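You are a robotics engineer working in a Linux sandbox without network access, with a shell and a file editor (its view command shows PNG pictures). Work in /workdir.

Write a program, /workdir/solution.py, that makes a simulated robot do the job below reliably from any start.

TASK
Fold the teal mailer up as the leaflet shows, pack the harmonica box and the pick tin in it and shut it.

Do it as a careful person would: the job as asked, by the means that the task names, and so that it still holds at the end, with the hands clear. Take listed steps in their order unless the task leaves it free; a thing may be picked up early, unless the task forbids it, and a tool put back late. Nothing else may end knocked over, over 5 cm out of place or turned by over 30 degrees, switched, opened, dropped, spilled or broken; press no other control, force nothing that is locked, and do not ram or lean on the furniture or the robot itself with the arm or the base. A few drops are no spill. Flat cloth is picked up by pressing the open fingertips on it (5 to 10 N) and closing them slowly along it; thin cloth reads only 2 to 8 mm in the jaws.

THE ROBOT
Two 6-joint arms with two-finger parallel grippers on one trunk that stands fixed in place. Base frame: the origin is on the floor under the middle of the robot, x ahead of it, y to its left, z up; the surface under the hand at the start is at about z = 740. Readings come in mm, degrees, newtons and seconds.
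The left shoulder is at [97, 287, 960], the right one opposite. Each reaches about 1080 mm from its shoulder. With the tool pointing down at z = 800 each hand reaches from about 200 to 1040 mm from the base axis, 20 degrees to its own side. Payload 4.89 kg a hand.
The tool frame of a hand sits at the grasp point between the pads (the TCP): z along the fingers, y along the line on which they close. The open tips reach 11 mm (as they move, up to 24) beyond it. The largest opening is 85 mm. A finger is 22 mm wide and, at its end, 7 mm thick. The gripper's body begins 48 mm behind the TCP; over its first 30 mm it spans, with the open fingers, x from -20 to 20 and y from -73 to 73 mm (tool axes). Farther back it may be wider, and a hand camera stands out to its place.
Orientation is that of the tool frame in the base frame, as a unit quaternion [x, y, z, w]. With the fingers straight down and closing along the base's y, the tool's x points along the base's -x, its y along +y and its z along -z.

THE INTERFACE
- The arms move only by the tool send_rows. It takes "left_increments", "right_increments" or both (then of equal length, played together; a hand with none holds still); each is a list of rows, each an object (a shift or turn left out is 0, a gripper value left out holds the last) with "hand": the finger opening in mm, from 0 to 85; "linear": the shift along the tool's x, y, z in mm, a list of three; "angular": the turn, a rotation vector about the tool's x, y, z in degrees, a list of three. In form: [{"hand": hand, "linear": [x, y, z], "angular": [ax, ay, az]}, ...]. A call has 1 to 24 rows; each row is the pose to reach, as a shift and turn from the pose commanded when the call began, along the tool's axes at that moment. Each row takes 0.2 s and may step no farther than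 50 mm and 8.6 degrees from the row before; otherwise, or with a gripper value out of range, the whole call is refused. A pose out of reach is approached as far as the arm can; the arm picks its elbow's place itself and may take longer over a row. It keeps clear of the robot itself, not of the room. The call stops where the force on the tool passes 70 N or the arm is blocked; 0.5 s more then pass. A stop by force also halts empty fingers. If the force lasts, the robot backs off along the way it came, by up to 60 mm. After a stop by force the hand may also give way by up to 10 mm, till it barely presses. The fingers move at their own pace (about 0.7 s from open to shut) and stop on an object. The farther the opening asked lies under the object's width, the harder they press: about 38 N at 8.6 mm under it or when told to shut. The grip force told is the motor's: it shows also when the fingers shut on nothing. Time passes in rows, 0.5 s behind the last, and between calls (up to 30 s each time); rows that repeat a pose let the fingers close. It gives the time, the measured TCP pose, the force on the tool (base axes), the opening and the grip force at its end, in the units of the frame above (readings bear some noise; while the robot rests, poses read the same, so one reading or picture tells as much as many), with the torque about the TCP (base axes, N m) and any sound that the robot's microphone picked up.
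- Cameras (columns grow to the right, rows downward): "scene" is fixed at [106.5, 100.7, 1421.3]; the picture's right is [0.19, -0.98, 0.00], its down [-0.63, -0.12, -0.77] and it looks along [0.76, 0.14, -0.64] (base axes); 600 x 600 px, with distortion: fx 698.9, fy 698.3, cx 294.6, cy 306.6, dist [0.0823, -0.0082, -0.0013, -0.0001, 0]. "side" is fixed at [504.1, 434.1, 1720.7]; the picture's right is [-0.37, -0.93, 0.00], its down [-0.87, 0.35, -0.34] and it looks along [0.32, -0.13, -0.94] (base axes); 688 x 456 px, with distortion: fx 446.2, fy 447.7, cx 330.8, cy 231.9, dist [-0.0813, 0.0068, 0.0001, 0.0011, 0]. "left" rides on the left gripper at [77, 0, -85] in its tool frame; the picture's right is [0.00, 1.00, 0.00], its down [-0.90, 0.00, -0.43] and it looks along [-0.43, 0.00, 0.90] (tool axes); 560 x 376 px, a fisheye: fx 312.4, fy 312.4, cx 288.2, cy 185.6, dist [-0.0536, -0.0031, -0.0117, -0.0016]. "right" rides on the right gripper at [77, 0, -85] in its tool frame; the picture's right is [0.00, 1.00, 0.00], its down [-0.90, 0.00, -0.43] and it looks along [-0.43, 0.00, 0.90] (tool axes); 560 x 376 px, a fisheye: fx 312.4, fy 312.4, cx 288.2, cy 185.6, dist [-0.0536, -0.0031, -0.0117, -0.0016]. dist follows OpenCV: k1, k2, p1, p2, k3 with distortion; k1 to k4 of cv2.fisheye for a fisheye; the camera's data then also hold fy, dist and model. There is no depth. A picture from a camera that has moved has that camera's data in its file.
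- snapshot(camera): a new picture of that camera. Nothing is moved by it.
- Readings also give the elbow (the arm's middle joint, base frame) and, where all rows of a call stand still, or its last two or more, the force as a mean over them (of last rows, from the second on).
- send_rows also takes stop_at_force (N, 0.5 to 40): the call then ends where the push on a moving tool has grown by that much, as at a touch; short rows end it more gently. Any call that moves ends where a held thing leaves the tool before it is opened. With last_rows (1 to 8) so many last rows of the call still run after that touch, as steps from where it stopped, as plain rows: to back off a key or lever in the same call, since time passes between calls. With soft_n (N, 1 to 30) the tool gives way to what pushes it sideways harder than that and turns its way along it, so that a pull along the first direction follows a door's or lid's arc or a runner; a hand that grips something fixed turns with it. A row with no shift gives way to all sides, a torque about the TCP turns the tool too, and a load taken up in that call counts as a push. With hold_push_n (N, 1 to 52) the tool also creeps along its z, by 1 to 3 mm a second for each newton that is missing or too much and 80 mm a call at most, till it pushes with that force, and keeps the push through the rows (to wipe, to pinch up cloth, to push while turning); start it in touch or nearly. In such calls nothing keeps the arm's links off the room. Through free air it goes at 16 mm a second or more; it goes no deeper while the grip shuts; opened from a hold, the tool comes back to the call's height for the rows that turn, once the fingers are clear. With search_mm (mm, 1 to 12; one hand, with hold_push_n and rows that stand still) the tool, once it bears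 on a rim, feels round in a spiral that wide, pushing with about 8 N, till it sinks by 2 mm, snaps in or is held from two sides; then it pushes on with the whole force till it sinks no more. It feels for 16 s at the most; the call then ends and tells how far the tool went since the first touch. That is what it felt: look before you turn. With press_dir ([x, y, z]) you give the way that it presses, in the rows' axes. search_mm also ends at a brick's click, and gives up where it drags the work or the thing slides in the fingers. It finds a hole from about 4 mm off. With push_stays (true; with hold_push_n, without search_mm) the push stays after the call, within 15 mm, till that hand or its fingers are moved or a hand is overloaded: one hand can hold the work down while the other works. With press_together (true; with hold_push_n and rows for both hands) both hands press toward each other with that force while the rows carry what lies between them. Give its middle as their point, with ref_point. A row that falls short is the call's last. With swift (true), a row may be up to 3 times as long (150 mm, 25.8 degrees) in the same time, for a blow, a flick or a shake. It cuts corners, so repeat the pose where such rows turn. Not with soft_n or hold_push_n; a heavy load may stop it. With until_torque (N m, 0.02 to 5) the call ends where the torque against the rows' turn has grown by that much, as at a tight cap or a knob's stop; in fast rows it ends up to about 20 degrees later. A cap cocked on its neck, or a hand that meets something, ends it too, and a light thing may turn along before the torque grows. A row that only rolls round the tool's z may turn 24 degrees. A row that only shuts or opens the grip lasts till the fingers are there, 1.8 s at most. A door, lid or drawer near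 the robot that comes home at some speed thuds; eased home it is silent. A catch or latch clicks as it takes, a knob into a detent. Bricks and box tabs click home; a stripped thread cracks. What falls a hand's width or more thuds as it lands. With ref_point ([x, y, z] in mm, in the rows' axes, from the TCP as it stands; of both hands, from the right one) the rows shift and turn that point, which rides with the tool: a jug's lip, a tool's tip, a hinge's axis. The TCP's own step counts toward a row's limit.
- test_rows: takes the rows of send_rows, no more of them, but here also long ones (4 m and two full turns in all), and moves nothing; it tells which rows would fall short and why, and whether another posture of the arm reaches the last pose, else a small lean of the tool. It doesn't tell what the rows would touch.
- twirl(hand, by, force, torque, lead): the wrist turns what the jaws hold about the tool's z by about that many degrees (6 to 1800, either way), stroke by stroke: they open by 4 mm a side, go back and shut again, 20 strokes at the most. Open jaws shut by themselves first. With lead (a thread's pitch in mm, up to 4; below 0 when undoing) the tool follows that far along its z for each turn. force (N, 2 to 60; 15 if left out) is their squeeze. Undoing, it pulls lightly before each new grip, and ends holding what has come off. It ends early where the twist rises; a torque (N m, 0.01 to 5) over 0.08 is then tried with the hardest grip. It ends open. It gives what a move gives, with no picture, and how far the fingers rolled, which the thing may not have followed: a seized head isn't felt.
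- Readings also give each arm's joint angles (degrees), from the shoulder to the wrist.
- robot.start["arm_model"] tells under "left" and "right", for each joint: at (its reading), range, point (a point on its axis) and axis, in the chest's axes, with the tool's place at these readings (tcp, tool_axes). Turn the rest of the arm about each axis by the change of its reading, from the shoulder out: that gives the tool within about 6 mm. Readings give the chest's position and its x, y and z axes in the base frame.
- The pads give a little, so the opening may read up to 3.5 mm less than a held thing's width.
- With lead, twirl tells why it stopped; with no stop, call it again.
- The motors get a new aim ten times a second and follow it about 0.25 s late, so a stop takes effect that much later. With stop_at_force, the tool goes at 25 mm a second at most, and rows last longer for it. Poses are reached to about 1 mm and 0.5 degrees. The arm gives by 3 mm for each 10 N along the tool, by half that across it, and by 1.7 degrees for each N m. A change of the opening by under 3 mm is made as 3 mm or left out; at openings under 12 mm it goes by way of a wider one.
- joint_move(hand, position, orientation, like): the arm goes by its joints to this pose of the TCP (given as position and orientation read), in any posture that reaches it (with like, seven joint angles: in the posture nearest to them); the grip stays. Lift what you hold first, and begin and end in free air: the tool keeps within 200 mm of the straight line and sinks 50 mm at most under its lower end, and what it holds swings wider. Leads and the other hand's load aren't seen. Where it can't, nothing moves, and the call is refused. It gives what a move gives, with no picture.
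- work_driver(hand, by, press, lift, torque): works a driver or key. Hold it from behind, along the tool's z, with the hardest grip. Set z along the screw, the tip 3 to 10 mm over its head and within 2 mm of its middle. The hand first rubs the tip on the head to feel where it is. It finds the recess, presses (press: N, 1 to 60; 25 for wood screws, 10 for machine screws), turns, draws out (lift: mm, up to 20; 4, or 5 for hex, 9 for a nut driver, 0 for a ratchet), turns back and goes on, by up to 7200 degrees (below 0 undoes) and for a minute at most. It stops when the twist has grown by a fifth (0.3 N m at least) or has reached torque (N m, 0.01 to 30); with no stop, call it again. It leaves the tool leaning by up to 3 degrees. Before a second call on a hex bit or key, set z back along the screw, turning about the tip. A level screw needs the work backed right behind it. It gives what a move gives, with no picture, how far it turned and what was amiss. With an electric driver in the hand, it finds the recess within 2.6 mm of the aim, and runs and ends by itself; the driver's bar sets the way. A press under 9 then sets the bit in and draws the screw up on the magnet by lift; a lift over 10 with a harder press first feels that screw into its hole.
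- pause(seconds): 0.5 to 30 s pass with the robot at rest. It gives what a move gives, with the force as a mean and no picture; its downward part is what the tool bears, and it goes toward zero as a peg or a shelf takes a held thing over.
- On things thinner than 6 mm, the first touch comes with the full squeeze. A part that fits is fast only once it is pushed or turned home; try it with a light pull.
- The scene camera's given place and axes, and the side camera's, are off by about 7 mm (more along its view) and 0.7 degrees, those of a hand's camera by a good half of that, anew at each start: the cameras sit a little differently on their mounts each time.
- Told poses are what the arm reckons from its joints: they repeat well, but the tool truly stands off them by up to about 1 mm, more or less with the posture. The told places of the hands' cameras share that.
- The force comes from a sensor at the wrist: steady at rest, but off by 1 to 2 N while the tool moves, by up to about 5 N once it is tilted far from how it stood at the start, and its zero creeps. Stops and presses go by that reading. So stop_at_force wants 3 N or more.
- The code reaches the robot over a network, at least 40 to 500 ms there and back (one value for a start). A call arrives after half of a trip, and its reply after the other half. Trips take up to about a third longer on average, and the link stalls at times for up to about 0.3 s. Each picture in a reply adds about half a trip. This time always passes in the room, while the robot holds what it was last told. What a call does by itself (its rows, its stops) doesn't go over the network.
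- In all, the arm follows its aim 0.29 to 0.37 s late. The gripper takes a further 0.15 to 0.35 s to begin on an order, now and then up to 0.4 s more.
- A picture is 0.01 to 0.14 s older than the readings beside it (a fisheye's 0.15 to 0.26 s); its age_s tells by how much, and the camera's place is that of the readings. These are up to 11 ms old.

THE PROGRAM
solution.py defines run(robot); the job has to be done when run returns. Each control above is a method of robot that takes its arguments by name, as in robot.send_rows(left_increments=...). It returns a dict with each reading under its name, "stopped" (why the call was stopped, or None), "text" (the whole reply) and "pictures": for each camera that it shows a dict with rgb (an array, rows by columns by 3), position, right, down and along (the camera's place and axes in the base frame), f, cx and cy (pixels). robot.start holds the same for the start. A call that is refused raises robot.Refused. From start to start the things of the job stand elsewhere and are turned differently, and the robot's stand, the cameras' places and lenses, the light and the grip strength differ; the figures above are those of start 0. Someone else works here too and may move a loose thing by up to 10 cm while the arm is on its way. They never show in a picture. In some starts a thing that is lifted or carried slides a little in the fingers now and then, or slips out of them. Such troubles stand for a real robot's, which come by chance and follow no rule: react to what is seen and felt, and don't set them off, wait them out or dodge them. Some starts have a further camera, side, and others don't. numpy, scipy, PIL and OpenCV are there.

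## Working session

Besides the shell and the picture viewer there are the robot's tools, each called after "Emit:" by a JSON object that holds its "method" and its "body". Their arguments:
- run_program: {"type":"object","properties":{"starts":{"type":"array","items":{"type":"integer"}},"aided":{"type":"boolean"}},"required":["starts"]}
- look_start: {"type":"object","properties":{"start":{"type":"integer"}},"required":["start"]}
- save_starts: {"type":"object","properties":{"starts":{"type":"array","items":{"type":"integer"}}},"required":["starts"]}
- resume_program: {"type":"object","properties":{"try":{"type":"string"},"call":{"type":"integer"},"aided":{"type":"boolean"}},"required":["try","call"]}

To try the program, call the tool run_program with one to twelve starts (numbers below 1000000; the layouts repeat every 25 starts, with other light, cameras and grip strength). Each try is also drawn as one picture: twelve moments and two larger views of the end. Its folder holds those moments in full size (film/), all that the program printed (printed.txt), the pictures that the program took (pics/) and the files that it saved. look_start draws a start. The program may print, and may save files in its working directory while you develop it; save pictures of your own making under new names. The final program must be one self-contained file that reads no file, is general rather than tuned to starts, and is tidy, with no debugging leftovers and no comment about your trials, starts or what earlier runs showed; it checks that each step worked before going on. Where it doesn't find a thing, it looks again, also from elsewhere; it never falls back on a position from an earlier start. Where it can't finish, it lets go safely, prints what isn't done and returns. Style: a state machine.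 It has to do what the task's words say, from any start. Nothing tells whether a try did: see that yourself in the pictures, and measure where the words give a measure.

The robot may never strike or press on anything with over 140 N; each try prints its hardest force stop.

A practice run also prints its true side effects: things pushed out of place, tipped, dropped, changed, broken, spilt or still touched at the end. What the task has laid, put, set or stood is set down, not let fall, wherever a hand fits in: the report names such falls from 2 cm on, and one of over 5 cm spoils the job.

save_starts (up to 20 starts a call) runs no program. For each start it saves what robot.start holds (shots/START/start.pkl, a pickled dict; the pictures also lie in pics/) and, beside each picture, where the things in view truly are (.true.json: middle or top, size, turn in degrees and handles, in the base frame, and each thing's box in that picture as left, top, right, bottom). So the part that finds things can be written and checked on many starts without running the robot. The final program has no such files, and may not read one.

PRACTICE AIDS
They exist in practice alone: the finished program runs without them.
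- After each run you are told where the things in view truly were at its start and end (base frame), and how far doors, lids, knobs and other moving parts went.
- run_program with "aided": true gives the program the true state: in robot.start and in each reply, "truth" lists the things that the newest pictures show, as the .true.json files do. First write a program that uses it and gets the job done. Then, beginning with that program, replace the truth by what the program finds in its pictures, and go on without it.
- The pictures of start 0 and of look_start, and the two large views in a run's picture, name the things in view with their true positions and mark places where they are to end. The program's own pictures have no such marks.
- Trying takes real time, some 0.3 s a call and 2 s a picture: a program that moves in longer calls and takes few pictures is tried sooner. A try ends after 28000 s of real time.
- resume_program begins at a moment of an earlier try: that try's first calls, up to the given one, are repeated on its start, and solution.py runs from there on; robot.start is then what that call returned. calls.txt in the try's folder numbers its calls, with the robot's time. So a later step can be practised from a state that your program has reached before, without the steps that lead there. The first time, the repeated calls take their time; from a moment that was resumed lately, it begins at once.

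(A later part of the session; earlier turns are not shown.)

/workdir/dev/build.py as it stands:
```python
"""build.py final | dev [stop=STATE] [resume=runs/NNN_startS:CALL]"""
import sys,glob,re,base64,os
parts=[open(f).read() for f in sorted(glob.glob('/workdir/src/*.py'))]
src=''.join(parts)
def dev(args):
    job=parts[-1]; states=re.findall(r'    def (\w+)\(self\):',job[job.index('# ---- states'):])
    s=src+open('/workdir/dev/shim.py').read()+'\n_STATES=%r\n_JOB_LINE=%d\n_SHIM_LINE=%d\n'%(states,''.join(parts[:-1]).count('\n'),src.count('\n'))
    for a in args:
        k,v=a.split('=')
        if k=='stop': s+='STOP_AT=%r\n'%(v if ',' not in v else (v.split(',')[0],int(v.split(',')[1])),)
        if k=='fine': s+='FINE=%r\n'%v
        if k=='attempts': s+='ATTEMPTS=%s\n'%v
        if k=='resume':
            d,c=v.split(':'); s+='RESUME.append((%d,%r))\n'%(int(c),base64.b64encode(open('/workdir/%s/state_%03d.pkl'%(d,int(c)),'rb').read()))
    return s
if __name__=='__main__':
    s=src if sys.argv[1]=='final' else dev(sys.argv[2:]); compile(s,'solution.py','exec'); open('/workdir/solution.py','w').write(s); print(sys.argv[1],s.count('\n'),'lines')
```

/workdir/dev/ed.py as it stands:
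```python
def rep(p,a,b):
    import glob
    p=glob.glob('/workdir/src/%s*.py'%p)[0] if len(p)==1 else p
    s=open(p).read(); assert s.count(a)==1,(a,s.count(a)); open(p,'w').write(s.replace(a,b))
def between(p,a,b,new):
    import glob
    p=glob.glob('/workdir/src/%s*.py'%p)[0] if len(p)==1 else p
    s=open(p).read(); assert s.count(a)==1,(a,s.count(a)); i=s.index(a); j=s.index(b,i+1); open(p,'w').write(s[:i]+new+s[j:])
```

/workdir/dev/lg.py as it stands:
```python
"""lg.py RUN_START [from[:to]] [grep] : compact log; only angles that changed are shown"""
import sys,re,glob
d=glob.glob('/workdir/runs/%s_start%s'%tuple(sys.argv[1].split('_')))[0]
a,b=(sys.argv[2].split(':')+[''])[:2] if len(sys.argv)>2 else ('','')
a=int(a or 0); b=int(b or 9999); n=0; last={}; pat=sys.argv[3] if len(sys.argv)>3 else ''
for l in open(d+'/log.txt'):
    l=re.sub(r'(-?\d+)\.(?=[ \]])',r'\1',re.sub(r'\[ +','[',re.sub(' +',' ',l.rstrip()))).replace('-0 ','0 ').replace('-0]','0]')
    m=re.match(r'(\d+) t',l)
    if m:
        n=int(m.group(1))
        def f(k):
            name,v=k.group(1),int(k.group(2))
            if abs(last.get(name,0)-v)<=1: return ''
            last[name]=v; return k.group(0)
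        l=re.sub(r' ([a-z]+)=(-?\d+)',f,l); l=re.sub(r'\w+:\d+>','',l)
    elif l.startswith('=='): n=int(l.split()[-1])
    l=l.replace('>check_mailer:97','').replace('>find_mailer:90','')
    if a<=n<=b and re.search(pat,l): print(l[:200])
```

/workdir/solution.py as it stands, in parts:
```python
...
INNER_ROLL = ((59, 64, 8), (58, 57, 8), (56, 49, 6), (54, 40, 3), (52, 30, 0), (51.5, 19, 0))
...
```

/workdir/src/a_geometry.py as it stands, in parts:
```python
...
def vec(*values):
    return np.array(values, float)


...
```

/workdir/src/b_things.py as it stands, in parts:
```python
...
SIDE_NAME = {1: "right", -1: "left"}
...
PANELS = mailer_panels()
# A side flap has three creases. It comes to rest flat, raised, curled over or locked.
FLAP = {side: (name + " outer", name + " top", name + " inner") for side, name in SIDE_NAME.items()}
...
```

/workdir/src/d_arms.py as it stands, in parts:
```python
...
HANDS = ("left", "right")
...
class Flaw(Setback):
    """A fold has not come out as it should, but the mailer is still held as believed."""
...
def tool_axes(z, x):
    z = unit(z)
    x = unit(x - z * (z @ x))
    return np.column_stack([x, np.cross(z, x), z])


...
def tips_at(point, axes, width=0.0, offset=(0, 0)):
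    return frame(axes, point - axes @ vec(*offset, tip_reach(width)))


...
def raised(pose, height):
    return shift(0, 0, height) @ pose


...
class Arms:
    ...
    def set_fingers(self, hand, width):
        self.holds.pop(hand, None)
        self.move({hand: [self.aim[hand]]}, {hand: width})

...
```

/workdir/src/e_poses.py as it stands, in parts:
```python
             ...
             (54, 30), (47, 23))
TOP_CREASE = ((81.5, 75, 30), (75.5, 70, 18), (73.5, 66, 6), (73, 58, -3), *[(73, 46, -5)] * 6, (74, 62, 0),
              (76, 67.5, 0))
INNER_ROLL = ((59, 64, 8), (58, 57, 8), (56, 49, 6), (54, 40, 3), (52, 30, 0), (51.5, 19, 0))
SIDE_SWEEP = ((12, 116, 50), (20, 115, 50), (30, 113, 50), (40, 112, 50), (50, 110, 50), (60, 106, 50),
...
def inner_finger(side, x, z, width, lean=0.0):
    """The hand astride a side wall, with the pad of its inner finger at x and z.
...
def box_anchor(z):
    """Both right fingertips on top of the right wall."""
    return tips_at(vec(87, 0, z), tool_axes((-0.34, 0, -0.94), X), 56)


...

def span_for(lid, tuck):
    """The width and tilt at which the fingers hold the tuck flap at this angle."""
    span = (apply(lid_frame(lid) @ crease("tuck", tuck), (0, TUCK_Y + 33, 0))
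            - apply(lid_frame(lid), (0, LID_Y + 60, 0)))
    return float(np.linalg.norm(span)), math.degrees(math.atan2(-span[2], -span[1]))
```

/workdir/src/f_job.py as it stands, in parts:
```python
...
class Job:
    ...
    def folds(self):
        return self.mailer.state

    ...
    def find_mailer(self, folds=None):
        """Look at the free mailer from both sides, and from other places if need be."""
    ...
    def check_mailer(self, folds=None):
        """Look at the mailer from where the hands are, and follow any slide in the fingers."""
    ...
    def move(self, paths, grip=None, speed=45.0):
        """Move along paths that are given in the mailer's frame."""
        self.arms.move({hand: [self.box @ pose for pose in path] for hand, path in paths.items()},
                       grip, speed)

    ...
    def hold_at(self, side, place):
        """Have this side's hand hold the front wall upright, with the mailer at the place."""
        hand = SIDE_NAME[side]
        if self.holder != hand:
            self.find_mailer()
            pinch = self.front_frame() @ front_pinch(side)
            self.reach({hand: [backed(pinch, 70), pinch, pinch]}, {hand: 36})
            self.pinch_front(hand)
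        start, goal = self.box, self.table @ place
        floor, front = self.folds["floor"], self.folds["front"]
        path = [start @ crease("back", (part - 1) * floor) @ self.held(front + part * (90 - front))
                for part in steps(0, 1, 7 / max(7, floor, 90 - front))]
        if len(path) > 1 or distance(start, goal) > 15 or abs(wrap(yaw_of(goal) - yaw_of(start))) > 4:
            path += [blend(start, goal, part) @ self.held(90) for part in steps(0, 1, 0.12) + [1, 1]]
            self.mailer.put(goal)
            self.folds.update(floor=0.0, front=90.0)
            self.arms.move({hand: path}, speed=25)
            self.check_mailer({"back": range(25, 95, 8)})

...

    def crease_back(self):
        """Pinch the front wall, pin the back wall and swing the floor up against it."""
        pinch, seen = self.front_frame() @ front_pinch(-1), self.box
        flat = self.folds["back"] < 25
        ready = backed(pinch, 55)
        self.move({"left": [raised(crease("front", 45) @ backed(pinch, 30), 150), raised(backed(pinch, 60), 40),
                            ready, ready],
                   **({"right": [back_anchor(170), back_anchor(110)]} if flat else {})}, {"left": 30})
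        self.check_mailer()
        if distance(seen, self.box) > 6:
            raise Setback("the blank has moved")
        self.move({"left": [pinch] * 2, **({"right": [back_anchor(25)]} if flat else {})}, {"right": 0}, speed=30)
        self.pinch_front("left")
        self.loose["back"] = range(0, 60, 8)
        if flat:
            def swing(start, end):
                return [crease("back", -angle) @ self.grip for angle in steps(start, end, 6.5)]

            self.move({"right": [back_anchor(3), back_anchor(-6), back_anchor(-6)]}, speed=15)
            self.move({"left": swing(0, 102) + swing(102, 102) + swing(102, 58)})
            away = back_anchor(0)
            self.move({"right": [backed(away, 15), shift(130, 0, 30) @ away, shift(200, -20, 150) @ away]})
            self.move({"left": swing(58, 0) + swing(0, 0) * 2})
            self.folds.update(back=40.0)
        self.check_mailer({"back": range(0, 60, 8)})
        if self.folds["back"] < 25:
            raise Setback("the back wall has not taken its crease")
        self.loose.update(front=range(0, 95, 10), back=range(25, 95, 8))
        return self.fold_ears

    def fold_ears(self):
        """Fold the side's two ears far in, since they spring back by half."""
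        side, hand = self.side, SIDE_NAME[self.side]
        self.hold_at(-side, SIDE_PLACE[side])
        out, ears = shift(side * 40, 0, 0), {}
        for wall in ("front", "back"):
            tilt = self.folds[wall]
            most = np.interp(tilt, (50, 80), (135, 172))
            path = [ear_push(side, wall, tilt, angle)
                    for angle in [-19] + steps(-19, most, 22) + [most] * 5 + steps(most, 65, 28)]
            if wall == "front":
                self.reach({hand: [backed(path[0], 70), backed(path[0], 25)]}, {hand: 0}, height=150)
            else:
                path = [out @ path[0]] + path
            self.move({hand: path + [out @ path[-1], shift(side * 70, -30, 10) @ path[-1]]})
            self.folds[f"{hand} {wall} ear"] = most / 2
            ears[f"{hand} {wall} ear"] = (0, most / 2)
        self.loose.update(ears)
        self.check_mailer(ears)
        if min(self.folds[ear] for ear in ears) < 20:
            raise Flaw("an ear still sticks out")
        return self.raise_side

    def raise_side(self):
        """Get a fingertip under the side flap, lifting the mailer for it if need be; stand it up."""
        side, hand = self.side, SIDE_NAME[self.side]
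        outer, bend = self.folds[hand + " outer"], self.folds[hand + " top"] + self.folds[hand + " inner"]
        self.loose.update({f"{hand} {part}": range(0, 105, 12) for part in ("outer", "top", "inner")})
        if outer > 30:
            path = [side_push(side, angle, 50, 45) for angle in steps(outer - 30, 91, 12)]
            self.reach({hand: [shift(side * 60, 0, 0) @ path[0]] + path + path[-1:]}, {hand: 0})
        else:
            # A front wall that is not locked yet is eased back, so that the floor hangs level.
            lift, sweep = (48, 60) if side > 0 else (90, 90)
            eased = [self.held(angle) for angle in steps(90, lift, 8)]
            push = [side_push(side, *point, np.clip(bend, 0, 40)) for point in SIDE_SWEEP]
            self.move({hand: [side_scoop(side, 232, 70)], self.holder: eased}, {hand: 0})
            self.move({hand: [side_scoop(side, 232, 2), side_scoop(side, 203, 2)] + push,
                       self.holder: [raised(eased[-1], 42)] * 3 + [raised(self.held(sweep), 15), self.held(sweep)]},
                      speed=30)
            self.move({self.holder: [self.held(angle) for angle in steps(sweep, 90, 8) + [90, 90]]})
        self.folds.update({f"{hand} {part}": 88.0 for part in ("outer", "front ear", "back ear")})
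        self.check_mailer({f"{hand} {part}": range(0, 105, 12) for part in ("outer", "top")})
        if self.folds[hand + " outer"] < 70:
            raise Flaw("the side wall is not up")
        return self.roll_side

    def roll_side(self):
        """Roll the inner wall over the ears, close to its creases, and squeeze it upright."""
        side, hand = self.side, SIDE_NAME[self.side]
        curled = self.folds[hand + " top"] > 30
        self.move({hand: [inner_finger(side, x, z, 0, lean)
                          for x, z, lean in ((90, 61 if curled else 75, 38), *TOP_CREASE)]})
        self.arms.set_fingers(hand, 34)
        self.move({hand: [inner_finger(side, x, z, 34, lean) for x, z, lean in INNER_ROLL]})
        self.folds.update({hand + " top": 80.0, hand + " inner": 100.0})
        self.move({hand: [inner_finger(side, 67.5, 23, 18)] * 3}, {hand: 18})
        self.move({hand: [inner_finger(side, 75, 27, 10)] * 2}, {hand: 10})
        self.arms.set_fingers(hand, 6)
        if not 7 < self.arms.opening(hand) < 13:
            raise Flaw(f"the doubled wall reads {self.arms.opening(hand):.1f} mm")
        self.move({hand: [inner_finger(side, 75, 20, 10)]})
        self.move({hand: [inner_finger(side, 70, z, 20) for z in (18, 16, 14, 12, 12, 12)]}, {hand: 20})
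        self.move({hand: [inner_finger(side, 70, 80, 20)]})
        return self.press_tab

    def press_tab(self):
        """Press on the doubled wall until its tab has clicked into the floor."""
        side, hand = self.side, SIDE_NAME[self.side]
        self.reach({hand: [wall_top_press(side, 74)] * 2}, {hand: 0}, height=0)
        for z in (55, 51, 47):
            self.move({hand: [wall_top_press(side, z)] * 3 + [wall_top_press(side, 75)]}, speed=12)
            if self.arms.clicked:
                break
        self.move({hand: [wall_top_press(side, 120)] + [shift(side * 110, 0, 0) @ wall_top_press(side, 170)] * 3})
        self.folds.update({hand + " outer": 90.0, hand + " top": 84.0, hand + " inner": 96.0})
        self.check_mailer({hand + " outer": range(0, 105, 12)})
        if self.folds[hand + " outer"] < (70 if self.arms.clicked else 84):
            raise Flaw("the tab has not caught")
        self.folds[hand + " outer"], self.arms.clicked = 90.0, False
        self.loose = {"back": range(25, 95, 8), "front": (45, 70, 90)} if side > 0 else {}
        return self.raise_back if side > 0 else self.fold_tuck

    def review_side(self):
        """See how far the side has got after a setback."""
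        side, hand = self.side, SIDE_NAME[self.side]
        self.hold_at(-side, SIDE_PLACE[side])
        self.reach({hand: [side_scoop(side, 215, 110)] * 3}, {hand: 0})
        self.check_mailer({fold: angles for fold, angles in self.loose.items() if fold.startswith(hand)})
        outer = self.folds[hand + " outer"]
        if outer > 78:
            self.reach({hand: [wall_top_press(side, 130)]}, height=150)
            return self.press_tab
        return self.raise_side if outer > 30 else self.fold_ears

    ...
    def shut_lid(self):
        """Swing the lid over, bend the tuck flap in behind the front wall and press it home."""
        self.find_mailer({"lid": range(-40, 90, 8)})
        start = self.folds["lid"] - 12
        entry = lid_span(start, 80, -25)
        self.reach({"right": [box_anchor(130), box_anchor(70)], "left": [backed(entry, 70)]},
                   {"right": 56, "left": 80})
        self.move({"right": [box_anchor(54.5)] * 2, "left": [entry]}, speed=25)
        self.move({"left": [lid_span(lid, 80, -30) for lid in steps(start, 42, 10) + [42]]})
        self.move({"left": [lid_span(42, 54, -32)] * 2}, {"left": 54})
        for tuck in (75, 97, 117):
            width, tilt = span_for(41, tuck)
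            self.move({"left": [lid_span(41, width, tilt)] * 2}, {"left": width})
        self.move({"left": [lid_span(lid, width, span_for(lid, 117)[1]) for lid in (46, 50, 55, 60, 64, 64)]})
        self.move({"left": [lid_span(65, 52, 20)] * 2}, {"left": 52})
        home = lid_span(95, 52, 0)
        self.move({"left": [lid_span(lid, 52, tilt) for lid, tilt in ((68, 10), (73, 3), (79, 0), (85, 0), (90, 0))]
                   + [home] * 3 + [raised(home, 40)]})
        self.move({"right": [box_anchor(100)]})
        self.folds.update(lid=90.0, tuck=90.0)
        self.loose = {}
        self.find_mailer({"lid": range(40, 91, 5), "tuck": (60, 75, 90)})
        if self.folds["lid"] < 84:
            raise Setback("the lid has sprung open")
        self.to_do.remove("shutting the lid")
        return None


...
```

```bash
cd /workdir; python3 - <<'E'
exec(open('dev/ed.py').read())
between('b','# A side flap has three','\n\ndef crease','''# A side flap has three creases. Once rolled over, it is either locked or springs back curled.
FLAP = {side: (name + " outer", name + " top", name + " inner") for side, name in SIDE_NAME.items()}
LOCKED = (90.0, 84.0, 96.0)
ROLLED_SHAPES = [LOCKED] + [(outer, 54, inner) for outer in (50, 70) for inner in (15, 38, 62)]
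''')
rep('f','''        self.loose.update({f"{hand} {part}": range(0, 105, 12) for part in ("outer", "top", "inner")})
''','''        self.loose[hand + " outer"] = range(0, 105, 12)
''')
rep('f','''self.check_mailer({f"{hand} {part}": range(0, 105, 12) for part in ("outer", "top")})''','''self.check_mailer({hand + " outer": range(0, 105, 12)})''')
rep('f','''        self.loose.update(ears)
''','')
rep('f','''        curled = self.folds[hand + " top"] > 30
''','''        curled = self.folds[hand + " top"] > 30
        self.loose[FLAP[side]] = ROLLED_SHAPES
        self.folds.update(zip(FLAP[side], LOCKED))
''')
rep('f','''        self.folds.update({hand + " top": 80.0, hand + " inner": 100.0})
''','')
between('f','''        self.folds.update({hand + " outer": 90.0, hand + " top": 84.0''','''        self.loose = {"back"''','''        self.check_mailer({FLAP[side]: ROLLED_SHAPES})
        if self.folds[hand + " outer"] < (70 if self.arms.clicked else 82):
            raise Flaw("the tab has not caught")
        self.folds.update(zip(FLAP[side], LOCKED))
        self.arms.clicked = False
''')
rep('f','''self.check_mailer({fold: angles for fold, angles in self.loose.items() if fold.startswith(hand)})''','''self.check_mailer({folds: angles for folds, angles in self.loose.items() if hand in str(folds)})''')
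E
sed -n '/def raise_side/,/def raise_back/p' src/f_job.py; python3 dev/lg.py 025_17 92:121 | cut -c1-150
```

```text
    def raise_side(self):
        """Get a fingertip under the side flap, lifting the mailer for it if need be; stand it up."""
        side, hand = self.side, SIDE_NAME[self.side]
        outer, bend = self.folds[hand + " outer"], self.folds[hand + " top"] + self.folds[hand + " inner"]
        self.loose[hand + " outer"] = range(0, 105, 12)
        if outer > 30:
            path = [side_push(side, angle, 50, 45) for angle in steps(outer - 30, 91, 12)]
            self.reach({hand: [shift(side * 60, 0, 0) @ path[0]] + path + path[-1:]}, {hand: 0})
        else:
            # A front wall that is not locked yet is eased back, so that the floor hangs level.
            lift, sweep = (48, 60) if side > 0 else (90, 90)
            eased = [self.held(angle) for angle in steps(90, lift, 8)]
            push = [side_push(side, *point, np.clip(bend, 0, 40)) for point in SIDE_SWEEP]
            self.move({hand: [side_scoop(side, 232, 70)], self.holder: eased}, {hand: 0})
            self.move({hand: [side_scoop(side, 232, 2), side_scoop(side, 203, 2)] + push,
                       self.holder: [raised(eased[-1], 42)] * 3 + [raised(self.held(sweep), 15), self.held(sweep)]},
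                      speed=30)
            self.move({self.holder: [self.held(angle) for angle in steps(sweep, 90, 8) + [90, 90]]})
        self.folds.update({f"{hand} {part}": 88.0 for part in ("outer", "front ear", "back ear")})
        self.check_mailer({hand + " outer": range(0, 105, 12)})
        if self.folds[hand + " outer"] < 70:
            raise Flaw("the side wall is not up")
        return self.roll_side

    def roll_side(self):
        """Roll the inner wall over the ears, close to its creases, and squeeze it upright."""
        side, hand = self.side, SIDE_NAME[self.side]
        curled = self.folds[hand + " top"] > 30
        self.loose[FLAP[side]] = ROLLED_SHAPES
        self.folds.update(zip(FLAP[side], LOCKED))
        self.move({hand: [inner_finger(side, x, z, 0, lean)
                          for x, z, lean in ((90, 61 if curled else 75, 38), *TOP_CREASE)]})
        self.arms.set_fingers(hand, 34)
        self.move({hand: [inner_finger(side, x, z, 34, lean) for x, z, lean in INNER_ROLL]})
        self.move({hand: [inner_finger(side, 67.5, 23, 18)] * 3}, {hand: 18})
        self.move({hand: [inner_finger(side, 75, 27, 10)] * 2}, {hand: 10})
        self.arms.set_fingers(hand, 6)
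        if not 7 < self.arms.opening(hand) < 13:
            raise Flaw(f"the doubled wall reads {self.arms.opening(hand):.1f} mm")
        self.move({hand: [inner_finger(side, 75, 20, 10)]})
        self.move({hand: [inner_finger(side, 70, z, 20) for z in (18, 16, 14, 12, 12, 12)]}, {hand: 20})
        self.move({hand: [inner_finger(side, 70, 80, 20)]})
        return self.press_tab

    def press_tab(self):
        """Press on the doubled wall until its tab has clicked into the floor."""
        side, hand = self.side, SIDE_NAME[self.side]
        self.reach({hand: [wall_top_press(side, 74)] * 2}, {hand: 0}, height=0)
        for z in (55, 51, 47):
            self.move({hand: [wall_top_press(side, z)] * 3 + [wall_top_press(side, 75)]}, speed=12)
            if self.arms.clicked:
                break
        self.move({hand: [wall_top_press(side, 120)] + [shift(side * 110, 0, 0) @ wall_top_press(side, 170)] * 3})
        self.check_mailer({FLAP[side]: ROLLED_SHAPES})
        if self.folds[hand + " outer"] < (70 if self.arms.clicked else 82):
            raise Flaw("the tab has not caught")
        self.folds.update(zip(FLAP[side], LOCKED))
        self.arms.clicked = False
        self.loose = {"back": range(25, 95, 8), "front": (45, 70, 90)} if side > 0 else {}
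        return self.raise_back if side > 0 else self.fold_tuck

    def review_side(self):
        """See how far the side has got after a setback."""
        side, hand = self.side, SIDE_NAME[self.side]
        self.hold_at(-side, SIDE_PLACE[side])
        self.reach({hand: [side_scoop(side, 215, 110)] * 3}, {hand: 0})
        self.check_mailer({folds: angles for folds, angles in self.loose.items() if hand in str(folds)})
        outer = self.folds[hand + " outer"]
        if outer > 78:
            self.reach({hand: [wall_top_press(side, 130)]}, height=150)
            return self.press_tab
        return self.raise_side if outer > 30 else self.fold_ears

    def raise_back(self):
92 t167 raise_side:367 box[-1 2 2] y0 t0 L[-1 0 5] R[-1 -2 -1] w3.2/0.0 rbe=87 ro=87
 see raise_side:379>check_mailer:101 True 0.98 err[1.6 0.2] y-0.4 moved 3.3 ro=91/87 rt=-3/38 0.4s
== roll_side side 1 call 95
96 t170 roll_side:389 box[-1 2 2] y0 t0 L[-1 0 5] R[-1 -2 -2] w3.2/0.0 rbe=84 ro=84
97 t171 roll_side:390 box[-1 2 2] y0 t0 L[-1 0 5] R[-1 -2 -1] w3.2/30.1 rbe=72 ro=70
98 t173 roll_side:391 box[-10 3 1] y1 t0 L[-26 -4 3] R[28 3 4] w3.2/44.0 rfe=91 rbe=90 ro=90 rt=69 ri=110
99 t175 roll_side:393 box[-7 1 2] y1 t0 L[-19 -3 4] R[16 3 0] w3.2/44.0
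100 t176 roll_side:394 box[-5 1 2] y1 t0 L[-14 -3 4] R[11 3 0] w3.2/44.0
101 t182 roll_side:395 box[-5 2 2] y1 t0 L[-13 -1 3] R[12 1 1] w3.2/43.5 ri=112
!! SETBACK the doubled wall reads 43.5 mm
102 t183 let_go:188 box[-2 2 1] y0 t0 L[-3 -1 4] R[0 0 1] w3.2/65.3 rfe=89 rbe=87 ro=87 rt=56 ri=92
103 t185 let_go:195 box[-2 2 2] y0 t0 L[-3 -1 4] R[0 0 0] w3.2/64.0 rbe=62 ro=52 rt=38 ri=66
== review_side side 1 call 103
104 t189 review_side:423 box[-1 1 2] y0 t0 L[-1 0 5] R[-2 -3 -1] w3.2/0.0
 see review_side:424>check_mailer:101 True 0.99 err[0 -0.6] y-0.4 moved 1.9 rfe=88/88 rbe=68/62 ro=54/52 rt=-0/38 ri=100/66 0.6s
== raise_side side 1 call 107
108 t195 raise_side:367 box[-1 2 2] y0 t0 L[-1 0 5] R[-1 -3 -2] w2.9/0.0 rbe=86 ro=86
 see raise_side:379>check_mailer:101 True 0.98 err[2 0] y-0.5 moved 3.7 ro=90/86 rt=-5/38 0.4s
== roll_side side 1 call 111
112 t197 roll_side:389 box[-1 2 2] y0 t0 L[-1 0 4] R[-2 -3 -2] w2.9/0.0 rbe=84 ro=84
113 t199 roll_side:390 box[-2 2 2] y0 t0 L[-2 0 4] R[-2 -3 -1] w3.2/30.1 rbe=72 ro=69
114 t202 roll_side:391 box[-10 2 1] y1 t0 L[-25 -3 2] R[28 2 8] w3.2/42.9 rbe=90 ro=90 rt=63 ri=116
115 t203 roll_side:393 box[-8 1 1] y1 t0 L[-22 -3 4] R[18 2 3] w2.9/43.5
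116 t204 roll_side:394 box[-6 1 1] y1 t0 L[-15 -3 5] R[11 2 3] w2.9/43.5
117 t210 roll_side:395 box[-6 1 1] y1 t0 L[-14 -2 4] R[12 2 3] w2.9/43.5 ri=118
!! SETBACK the doubled wall reads 43.5 mm
118 t212 let_go:188 box[-11 1 2] y0 t0 L[-1 1 -1] R[0 -1 5] w22.7/43.2 rt=60
119 t213 let_go:188 box[2 12 1] y-8 t0 L[-2 0 0] R[0 0 1] w22.7/63.7 f=66 rfe=87 rbe=85 ro=85 rt=51 ri=94
120 t215 let_go:195 box[4 12 1] y-8 t0 L[-1 0 -1] R[-1 0 1] w22.7/63.2 f=64
121 t217 let_go:195 box[2 11 1] y-8 t0 L[-1 0 -1] R[0 0 0] w22.7/63.2 f=53 rfe=78 rbe=63 ro=52 rt=38 ri=71
```

```bash
cd /workdir; python3 - <<'E'
exec(open('dev/ed.py').read())
rep('e','INNER_ROLL = (','CURL_ENTRY = ((150, 76, 50), (115, 70, 50), (85, 70, 48), (63, 70, 42), (58, 65, 30))\nINNER_ROLL = (')
rep('f','''        self.arms.set_fingers(hand, 34)
        self.move({hand: [inner_finger(side, x, z, 34, lean) for x, z, lean in INNER_ROLL]})
''','''        if curled:
            # A curled flap slips from under opening fingers, so these fetch it from outside.
            self.move({hand: [inner_finger(side, 100, 105, 0, 15), inner_finger(side, 165, 90, 0, 50)]})
        self.arms.set_fingers(hand, 34)
        self.move({hand: [inner_finger(side, x, z, 34, lean)
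                          for x, z, lean in (CURL_ENTRY + INNER_ROLL[2:] if curled else INNER_ROLL)]})
''')
rep('e','''def span_for(''','''def lid_view():
    """The left camera looks along the shut lid from low down, where a gap shows best."""
    return tips_at(vec(-130, -10, 135), tool_axes((0.57, 0, -0.82), -X), 85)


def span_for(''')
between('f','''        self.move({"right": [box_anchor(100)]})''','''        if self.folds["lid"] < 84''','''        self.move({"right": [box_anchor(100), box_anchor(200)], "left": [raised(home, 70)] + [lid_view()] * 4},
                  dict.fromkeys(HANDS, 85))
        self.folds.update(lid=91.0, tuck=88.0)
        self.loose = {("lid", "tuck"): [(lid, 60) for lid in range(-20, 60, 10)] + [(lid, 88) for lid in range(56, 92, 5)]}
        self.check_mailer(self.loose)
''')
rep('f','''self.find_mailer({"lid": range(-40, 90, 8)})''','self.find_mailer()')
E
python3 dev/mk.py 2,17,21 ; python3 dev/mk.py 2 v only=shut_lid | tail -3; head -3 runs/026_start17/calls.txt | cut -c1-150; tail -2 runs/026_start17/calls.txt | cut -c1-150; ls runs/026_start17;  python3 dev/build.py dev attempts=2 resume=runs/026_start17:98
```

```text
The mailer is packed and shut.
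start 2 edge 164 clock 312 calls 117
fold_ears:352                              t 86 n22 h 121 right LEAF 10
The mailer is packed and shut.
start 17 edge 113 clock 323 calls 119
fold_ears:352                              t 94 n22 h 121 right LEAF 10
The mailer is packed and shut.
start 21 edge 213 clock 312 calls 117
fold_ears:341>hold_at:177                  t 71 n24 h 190 left JUMP 23
fold_ears:352                              t 86 n22 h 121 right LEAF 10
shut_lid:587                               t306 n 4 h  47 [ 22  24 119 160  99 -63] [ 22  39  92 136  71 -74] 
shut_lid:589                               t309 n10 h  28 [ 18  23 106 129  90 -65] [ 22  39  92 136  71 -74] 
shut_lid:591                               t312 n10 h  35 [-13  15 121 132  55 -97] [ 22  29  85 119  71 -74] 
1 0.2 s snapshot
2 0.6 s snapshot
3 0.9 s snapshot
134 198.1 s send_rows
135 199.7 s send_rows
calls.txt
film
film.png
log.txt
pics
printed.txt
sees.pkl
solution.py
state_070.pkl
state_098.pkl
dev 1415 lines
```

```bash
cd /workdir; python3 dev/build.py dev attempts=2 stop=raise_back resume=runs/026_start17:98
```

```text
dev 1416 lines
```

Emit:
{"method": "resume_program", "body": {"try": "026_start17", "call": 98, "aided": true}}

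```text
start 17: the program ran to its end; ended at 223 s after 38 calls; force stops 0; side effects: none; picture: runs/029_start17/film.png
truly, at the start (base frame, mm): teal mailer middle [777.0, 398.0, 741.0], turned -167.0 degrees; harmonica box middle [1035.0, 610.0, 750.0], turned 70.0 degrees; teal mailer inside top [778.0, 394.0, 743.0], turned -167.0 degrees; pick tin middle [552.0, 113.0, 748.0], turned -86.0 degrees; yellow patch plug middle [654.0, 3.0, 747.0], turned -43.0 degrees; yellow patch lead middle [581.0, -98.0, 743.0]; teal mailer right inner wall middle [601.0, 357.0, 741.0], turned to -0.0 degrees (shut 90.0, open 0.0); yellow patch plug middle [682.0, -25.0, 747.0], turned -43.0 degrees; teal mailer right front ear middle [663.0, 448.0, 741.0], turned to -0.0 degrees (shut 90.0, open 0.0); blue patch plug middle [710.0, -53.0, 747.0], turned -43.0 degrees; teal mailer right wall top middle [633.0, 365.0, 741.0], turned to -0.0 degrees (shut 90.0, open 0.0); blue patch lead middle [637.0, -155.0, 743.0]; blue patch plug middle [739.0, -82.0, 747.0], turned -43.0 degrees; teal mailer right outer wall middle [666.0, 372.0, 741.0], turned to -0.0 degrees (shut 90.0, open 0.0); purple patch plug middle [767.0, -110.0, 747.0], turned -43.0 degrees; purple patch lead middle [694.0, -212.0, 743.0]
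truly, at the end (base frame, mm): teal mailer middle [569.0, 250.0, 769.0], turned -82.0 degrees; harmonica box middle [1035.0, 610.0, 750.0], turned 70.0 degrees; teal mailer inside top [574.0, 250.0, 768.0], turned -82.0 degrees; pick tin middle [440.0, -43.0, 748.0], turned 70.0 degrees; teal mailer left front ear middle [518.0, 343.0, 825.0], turned to 0.1 degrees (shut 90.0, open 0.0); teal mailer front wall middle [532.0, 244.0, 826.0], turned to 51.6 degrees (shut 90.0, open 0.0); teal mailer left outer wall middle [553.0, 363.0, 769.0], turned to 0.6 degrees (shut 90.0, open 0.0); teal mailer right front ear middle [563.0, 167.0, 825.0], turned to 88.1 degrees (shut 90.0, open 0.0); teal mailer left wall top middle [549.0, 396.0, 770.0], turned to 0.1 degrees (shut 90.0, open 0.0); teal mailer right wall top middle [616.0, 132.0, 809.0], turned to 38.8 degrees (shut 90.0, open 0.0); teal mailer left inner wall middle [544.0, 429.0, 770.0], turned to 0.1 degrees (shut 90.0, open 0.0); teal mailer right inner wall middle [621.0, 161.0, 820.0], turned to 69.5 degrees (shut 90.0, open 0.0); teal mailer right outer wall middle [598.0, 150.0, 787.0], turned to 49.7 degrees (shut 90.0, open 0.0); teal mailer left back ear middle [620.0, 358.0, 742.0], turned to 0.1 degrees (shut 90.0, open 0.0); teal mailer back wall middle [636.0, 260.0, 742.0], turned to 36.6 degrees (shut 90.0, open 0.0); yellow patch plug middle [654.0, 3.0, 747.0], turned -43.0 degrees
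truly, parts that move: teal mailer right inner wall turns from 90 (shut) to 0 (open) degrees: -0 at the start, -0 to 119.3 on the way, 69.5 at the end; teal mailer right front ear turns from 90 (shut) to 0 (open) degrees: -0 at the start, -0 to 90.3 on the way, 88.1 at the end; teal mailer right wall top turns from 90 (shut) to 0 (open) degrees: -0 at the start, -0 to 74.3 on the way, 38.8 at the end; teal mailer right outer wall turns from 90 (shut) to 0 (open) degrees: -0 at the start, -0 to 90.5 on the way, 49.7 at the end; teal mailer front wall turns from 90 (shut) to 0 (open) degrees: 91.2 at the start, 51.6 to 91.8 on the way, 51.6 at the end; teal mailer left front ear turns from 90 (shut) to 0 (open) degrees: 0.1 at the start, 0.1 to 0.1 on the way, 0.1 at the end; teal mailer left outer wall turns from 90 (shut) to 0 (open) degrees: 0.7 at the start, 0.6 to 0.8 on the way, 0.6 at the end; teal mailer right back ear turns from 90 (shut) to 0 (open) degrees: 86.5 at the start, 62.4 to 90 on the way, 62.4 at the end
press tab: the tab has not caught
press tab: the tab has not caught
Not done: folding the mailer, packing the pick tin, packing the harmonica box, shutting the lid
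t=223 f=52 b=37 lfe=0 lbe=0 lo=1 lt=0 li=0 rfe=88 rbe=62 rw=0 ro=50 rt=39 ri=70
```

```bash
cd /workdir; python3 dev/lg.py 029_17 98:160 | cut -c1-170
```

```text
== press_tab side 1 call 98
99 t164 press_tab:411 box[-1 2 2] y0 t0 L[0 0 5] R[-1 -2 -1] w3.2/0.0 f=92 b=37 rfe=88 rbe=62 ro=52 rt=41 ri=66
100 t166 press_tab:413 box[-1 2 2] y0 t0 L[-3 -1 7] R[-1 -2 -1] w3.2/0.0 ro=50
101 t168 press_tab:413 box[-1 2 2] y0 t0 L[0 0 4] R[-1 -1 -1] w3.2/0.0
102 t170 press_tab:413 box[-1 2 2] y0 t0 L[-2 -1 4] R[-1 -1 0] w3.2/0.0 ri=68
103 t172 press_tab:416 box[-1 2 2] y0 t0 L[0 0 5] R[-2 -1 -1] w3.2/0.0 ri=66
 see press_tab:417>check_mailer:102 True 0.99 err[-3 0.5] y-0.2 moved 2.0 ro=53/50 rt=54/41 ri=39/66 0.3s
!! SETBACK the tab has not caught
107 t175 let_go:196 box[-1 2 2] y0 t0 L[0 0 5] R[-1 -1 -1] w3.2/0.0
== review_side side 1 call 107
108 t178 review_side:429 box[-1 2 2] y0 t0 L[0 0 5] R[-2 -3 -1] w3.2/0.0
 see review_side:430>check_mailer:102 True 0.99 err[0.3 -0.1] y-0.5 moved 2.3 rfe=88/88 rbe=67/62 ro=51/50 rt=54/41 ri=39/66 0.7s
== raise_side side 1 call 111
112 t184 raise_side:367 box[-1 2 2] y0 t0 L[-1 -1 5] R[-1 -2 -2] w3.2/0.0 rbe=87 ro=87
 see raise_side:379>check_mailer:102 True 0.98 err[1.8 -0.2] y-0.6 moved 3.6 ro=84/87 0.3s
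== roll_side side 1 call 115
116 t189 roll_side:390 box[-1 2 2] y0 t0 L[-2 0 4] R[0 0 0] w3.2/0.0 rbe=62 ro=52 ri=76
117 t192 roll_side:394 box[-1 2 2] y0 t0 L[-2 0 6] R[-2 -3 -2] w3.2/0.0 ri=66
118 t193 roll_side:395 box[-1 2 2] y0 t0 L[-1 1 5] R[-2 -3 -1] w3.2/33.9
119 t196 roll_side:396 box[-1 2 2] y0 t0 L[-3 0 3] R[-1 0 1] w3.2/33.9 rbe=88 ro=88 rt=53 ri=100
120 t198 roll_side:398 box[-1 2 2] y0 t0 L[-1 -1 5] R[-2 0 0] w3.2/17.9 ro=90 rt=57 ri=112
121 t199 roll_side:399 box[-1 2 2] y0 t0 L[-1 -1 5] R[-2 0 -2] w3.2/10.4 rfe=90 rbe=90 rt=60 ri=119
122 t201 roll_side:400 box[0 1 2] y0 t0 L[1 0 5] R[-4 0 0] w3.2/9.1
123 t202 roll_side:403 box[0 1 1] y0 t0 L[1 0 4] R[-2 -3 10] w3.2/9.1
124 t204 roll_side:404 box[0 1 2] y0 t0 L[1 -1 4] R[-1 0 0] w3.2/19.5 rt=62 ri=112
125 t205 roll_side:405 box[0 1 2] y0 t0 L[1 0 5] R[0 0 0] w3.2/19.5 rfe=88 rbe=63 ro=52 rt=41 ri=70
== press_tab side 1 call 125
126 t208 press_tab:411 box[-1 2 2] y0 t0 L[1 -1 5] R[-1 -1 0] w3.2/0.0
127 t210 press_tab:413 box[-1 2 2] y0 t0 L[0 0 4] R[-1 -2 -1] w3.2/0.0 ro=50
128 t212 press_tab:413 box[-1 2 2] y0 t0 L[-1 0 5] R[-2 -2 -1] w3.2/0.0
129 t214 press_tab:413 box[-1 2 2] y0 t0 L[0 0 5] R[-1 -2 -1] w3.2/0.0 rt=39
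130 t216 press_tab:416 box[-1 2 2] y0 t0 L[0 0 5] R[-2 -1 0] w3.2/0.0
 see press_tab:417>check_mailer:102 True 0.99 err[-2.9 0.4] y-0.3 moved 2.0 ro=54/50 rt=54/39 ri=39/70 0.2s
!! SETBACK the tab has not caught
134 t219 let_go:189 box[-1 21 9] y-1 t9 L[-1 0 -1] R[-2 -1 0] w22.7/0.0 f=53
135 t221 let_go:196 box[-14 7 29] y1 t36 L[0 0 -1] R[-2 -1 0] w22.7/0.0
136 t223 let_go:196 box[-14 7 29] y1 t36 L[-1 0 -1] R[-1 -1 -1] w22.7/0.0
```

```bash
cd /workdir; python3 - <<'E'
exec(open('dev/ed.py').read())
between('e','TOP_CREASE = ','CURL_ENTRY','''OVER_FLAP = ((90, 75, 38), (81.5, 75, 30), (75.5, 70, 18), (73.5, 66, 6))
OVER_CURL = ((90, 60, 38), (85, 62.5, 30), (78, 62, 15))
TOP_CREASE = ((73, 58, -3), *[(73, 46, -5)] * 6, (74, 62, 0), (76, 67.5, 0))
''')
rep('f',"((90, 61 if curled else 75, 38), *TOP_CREASE)]})","(OVER_CURL if curled else OVER_FLAP) + TOP_CREASE]})")
E
python3 dev/build.py dev attempts=3
```

```text
dev 1415 lines
```

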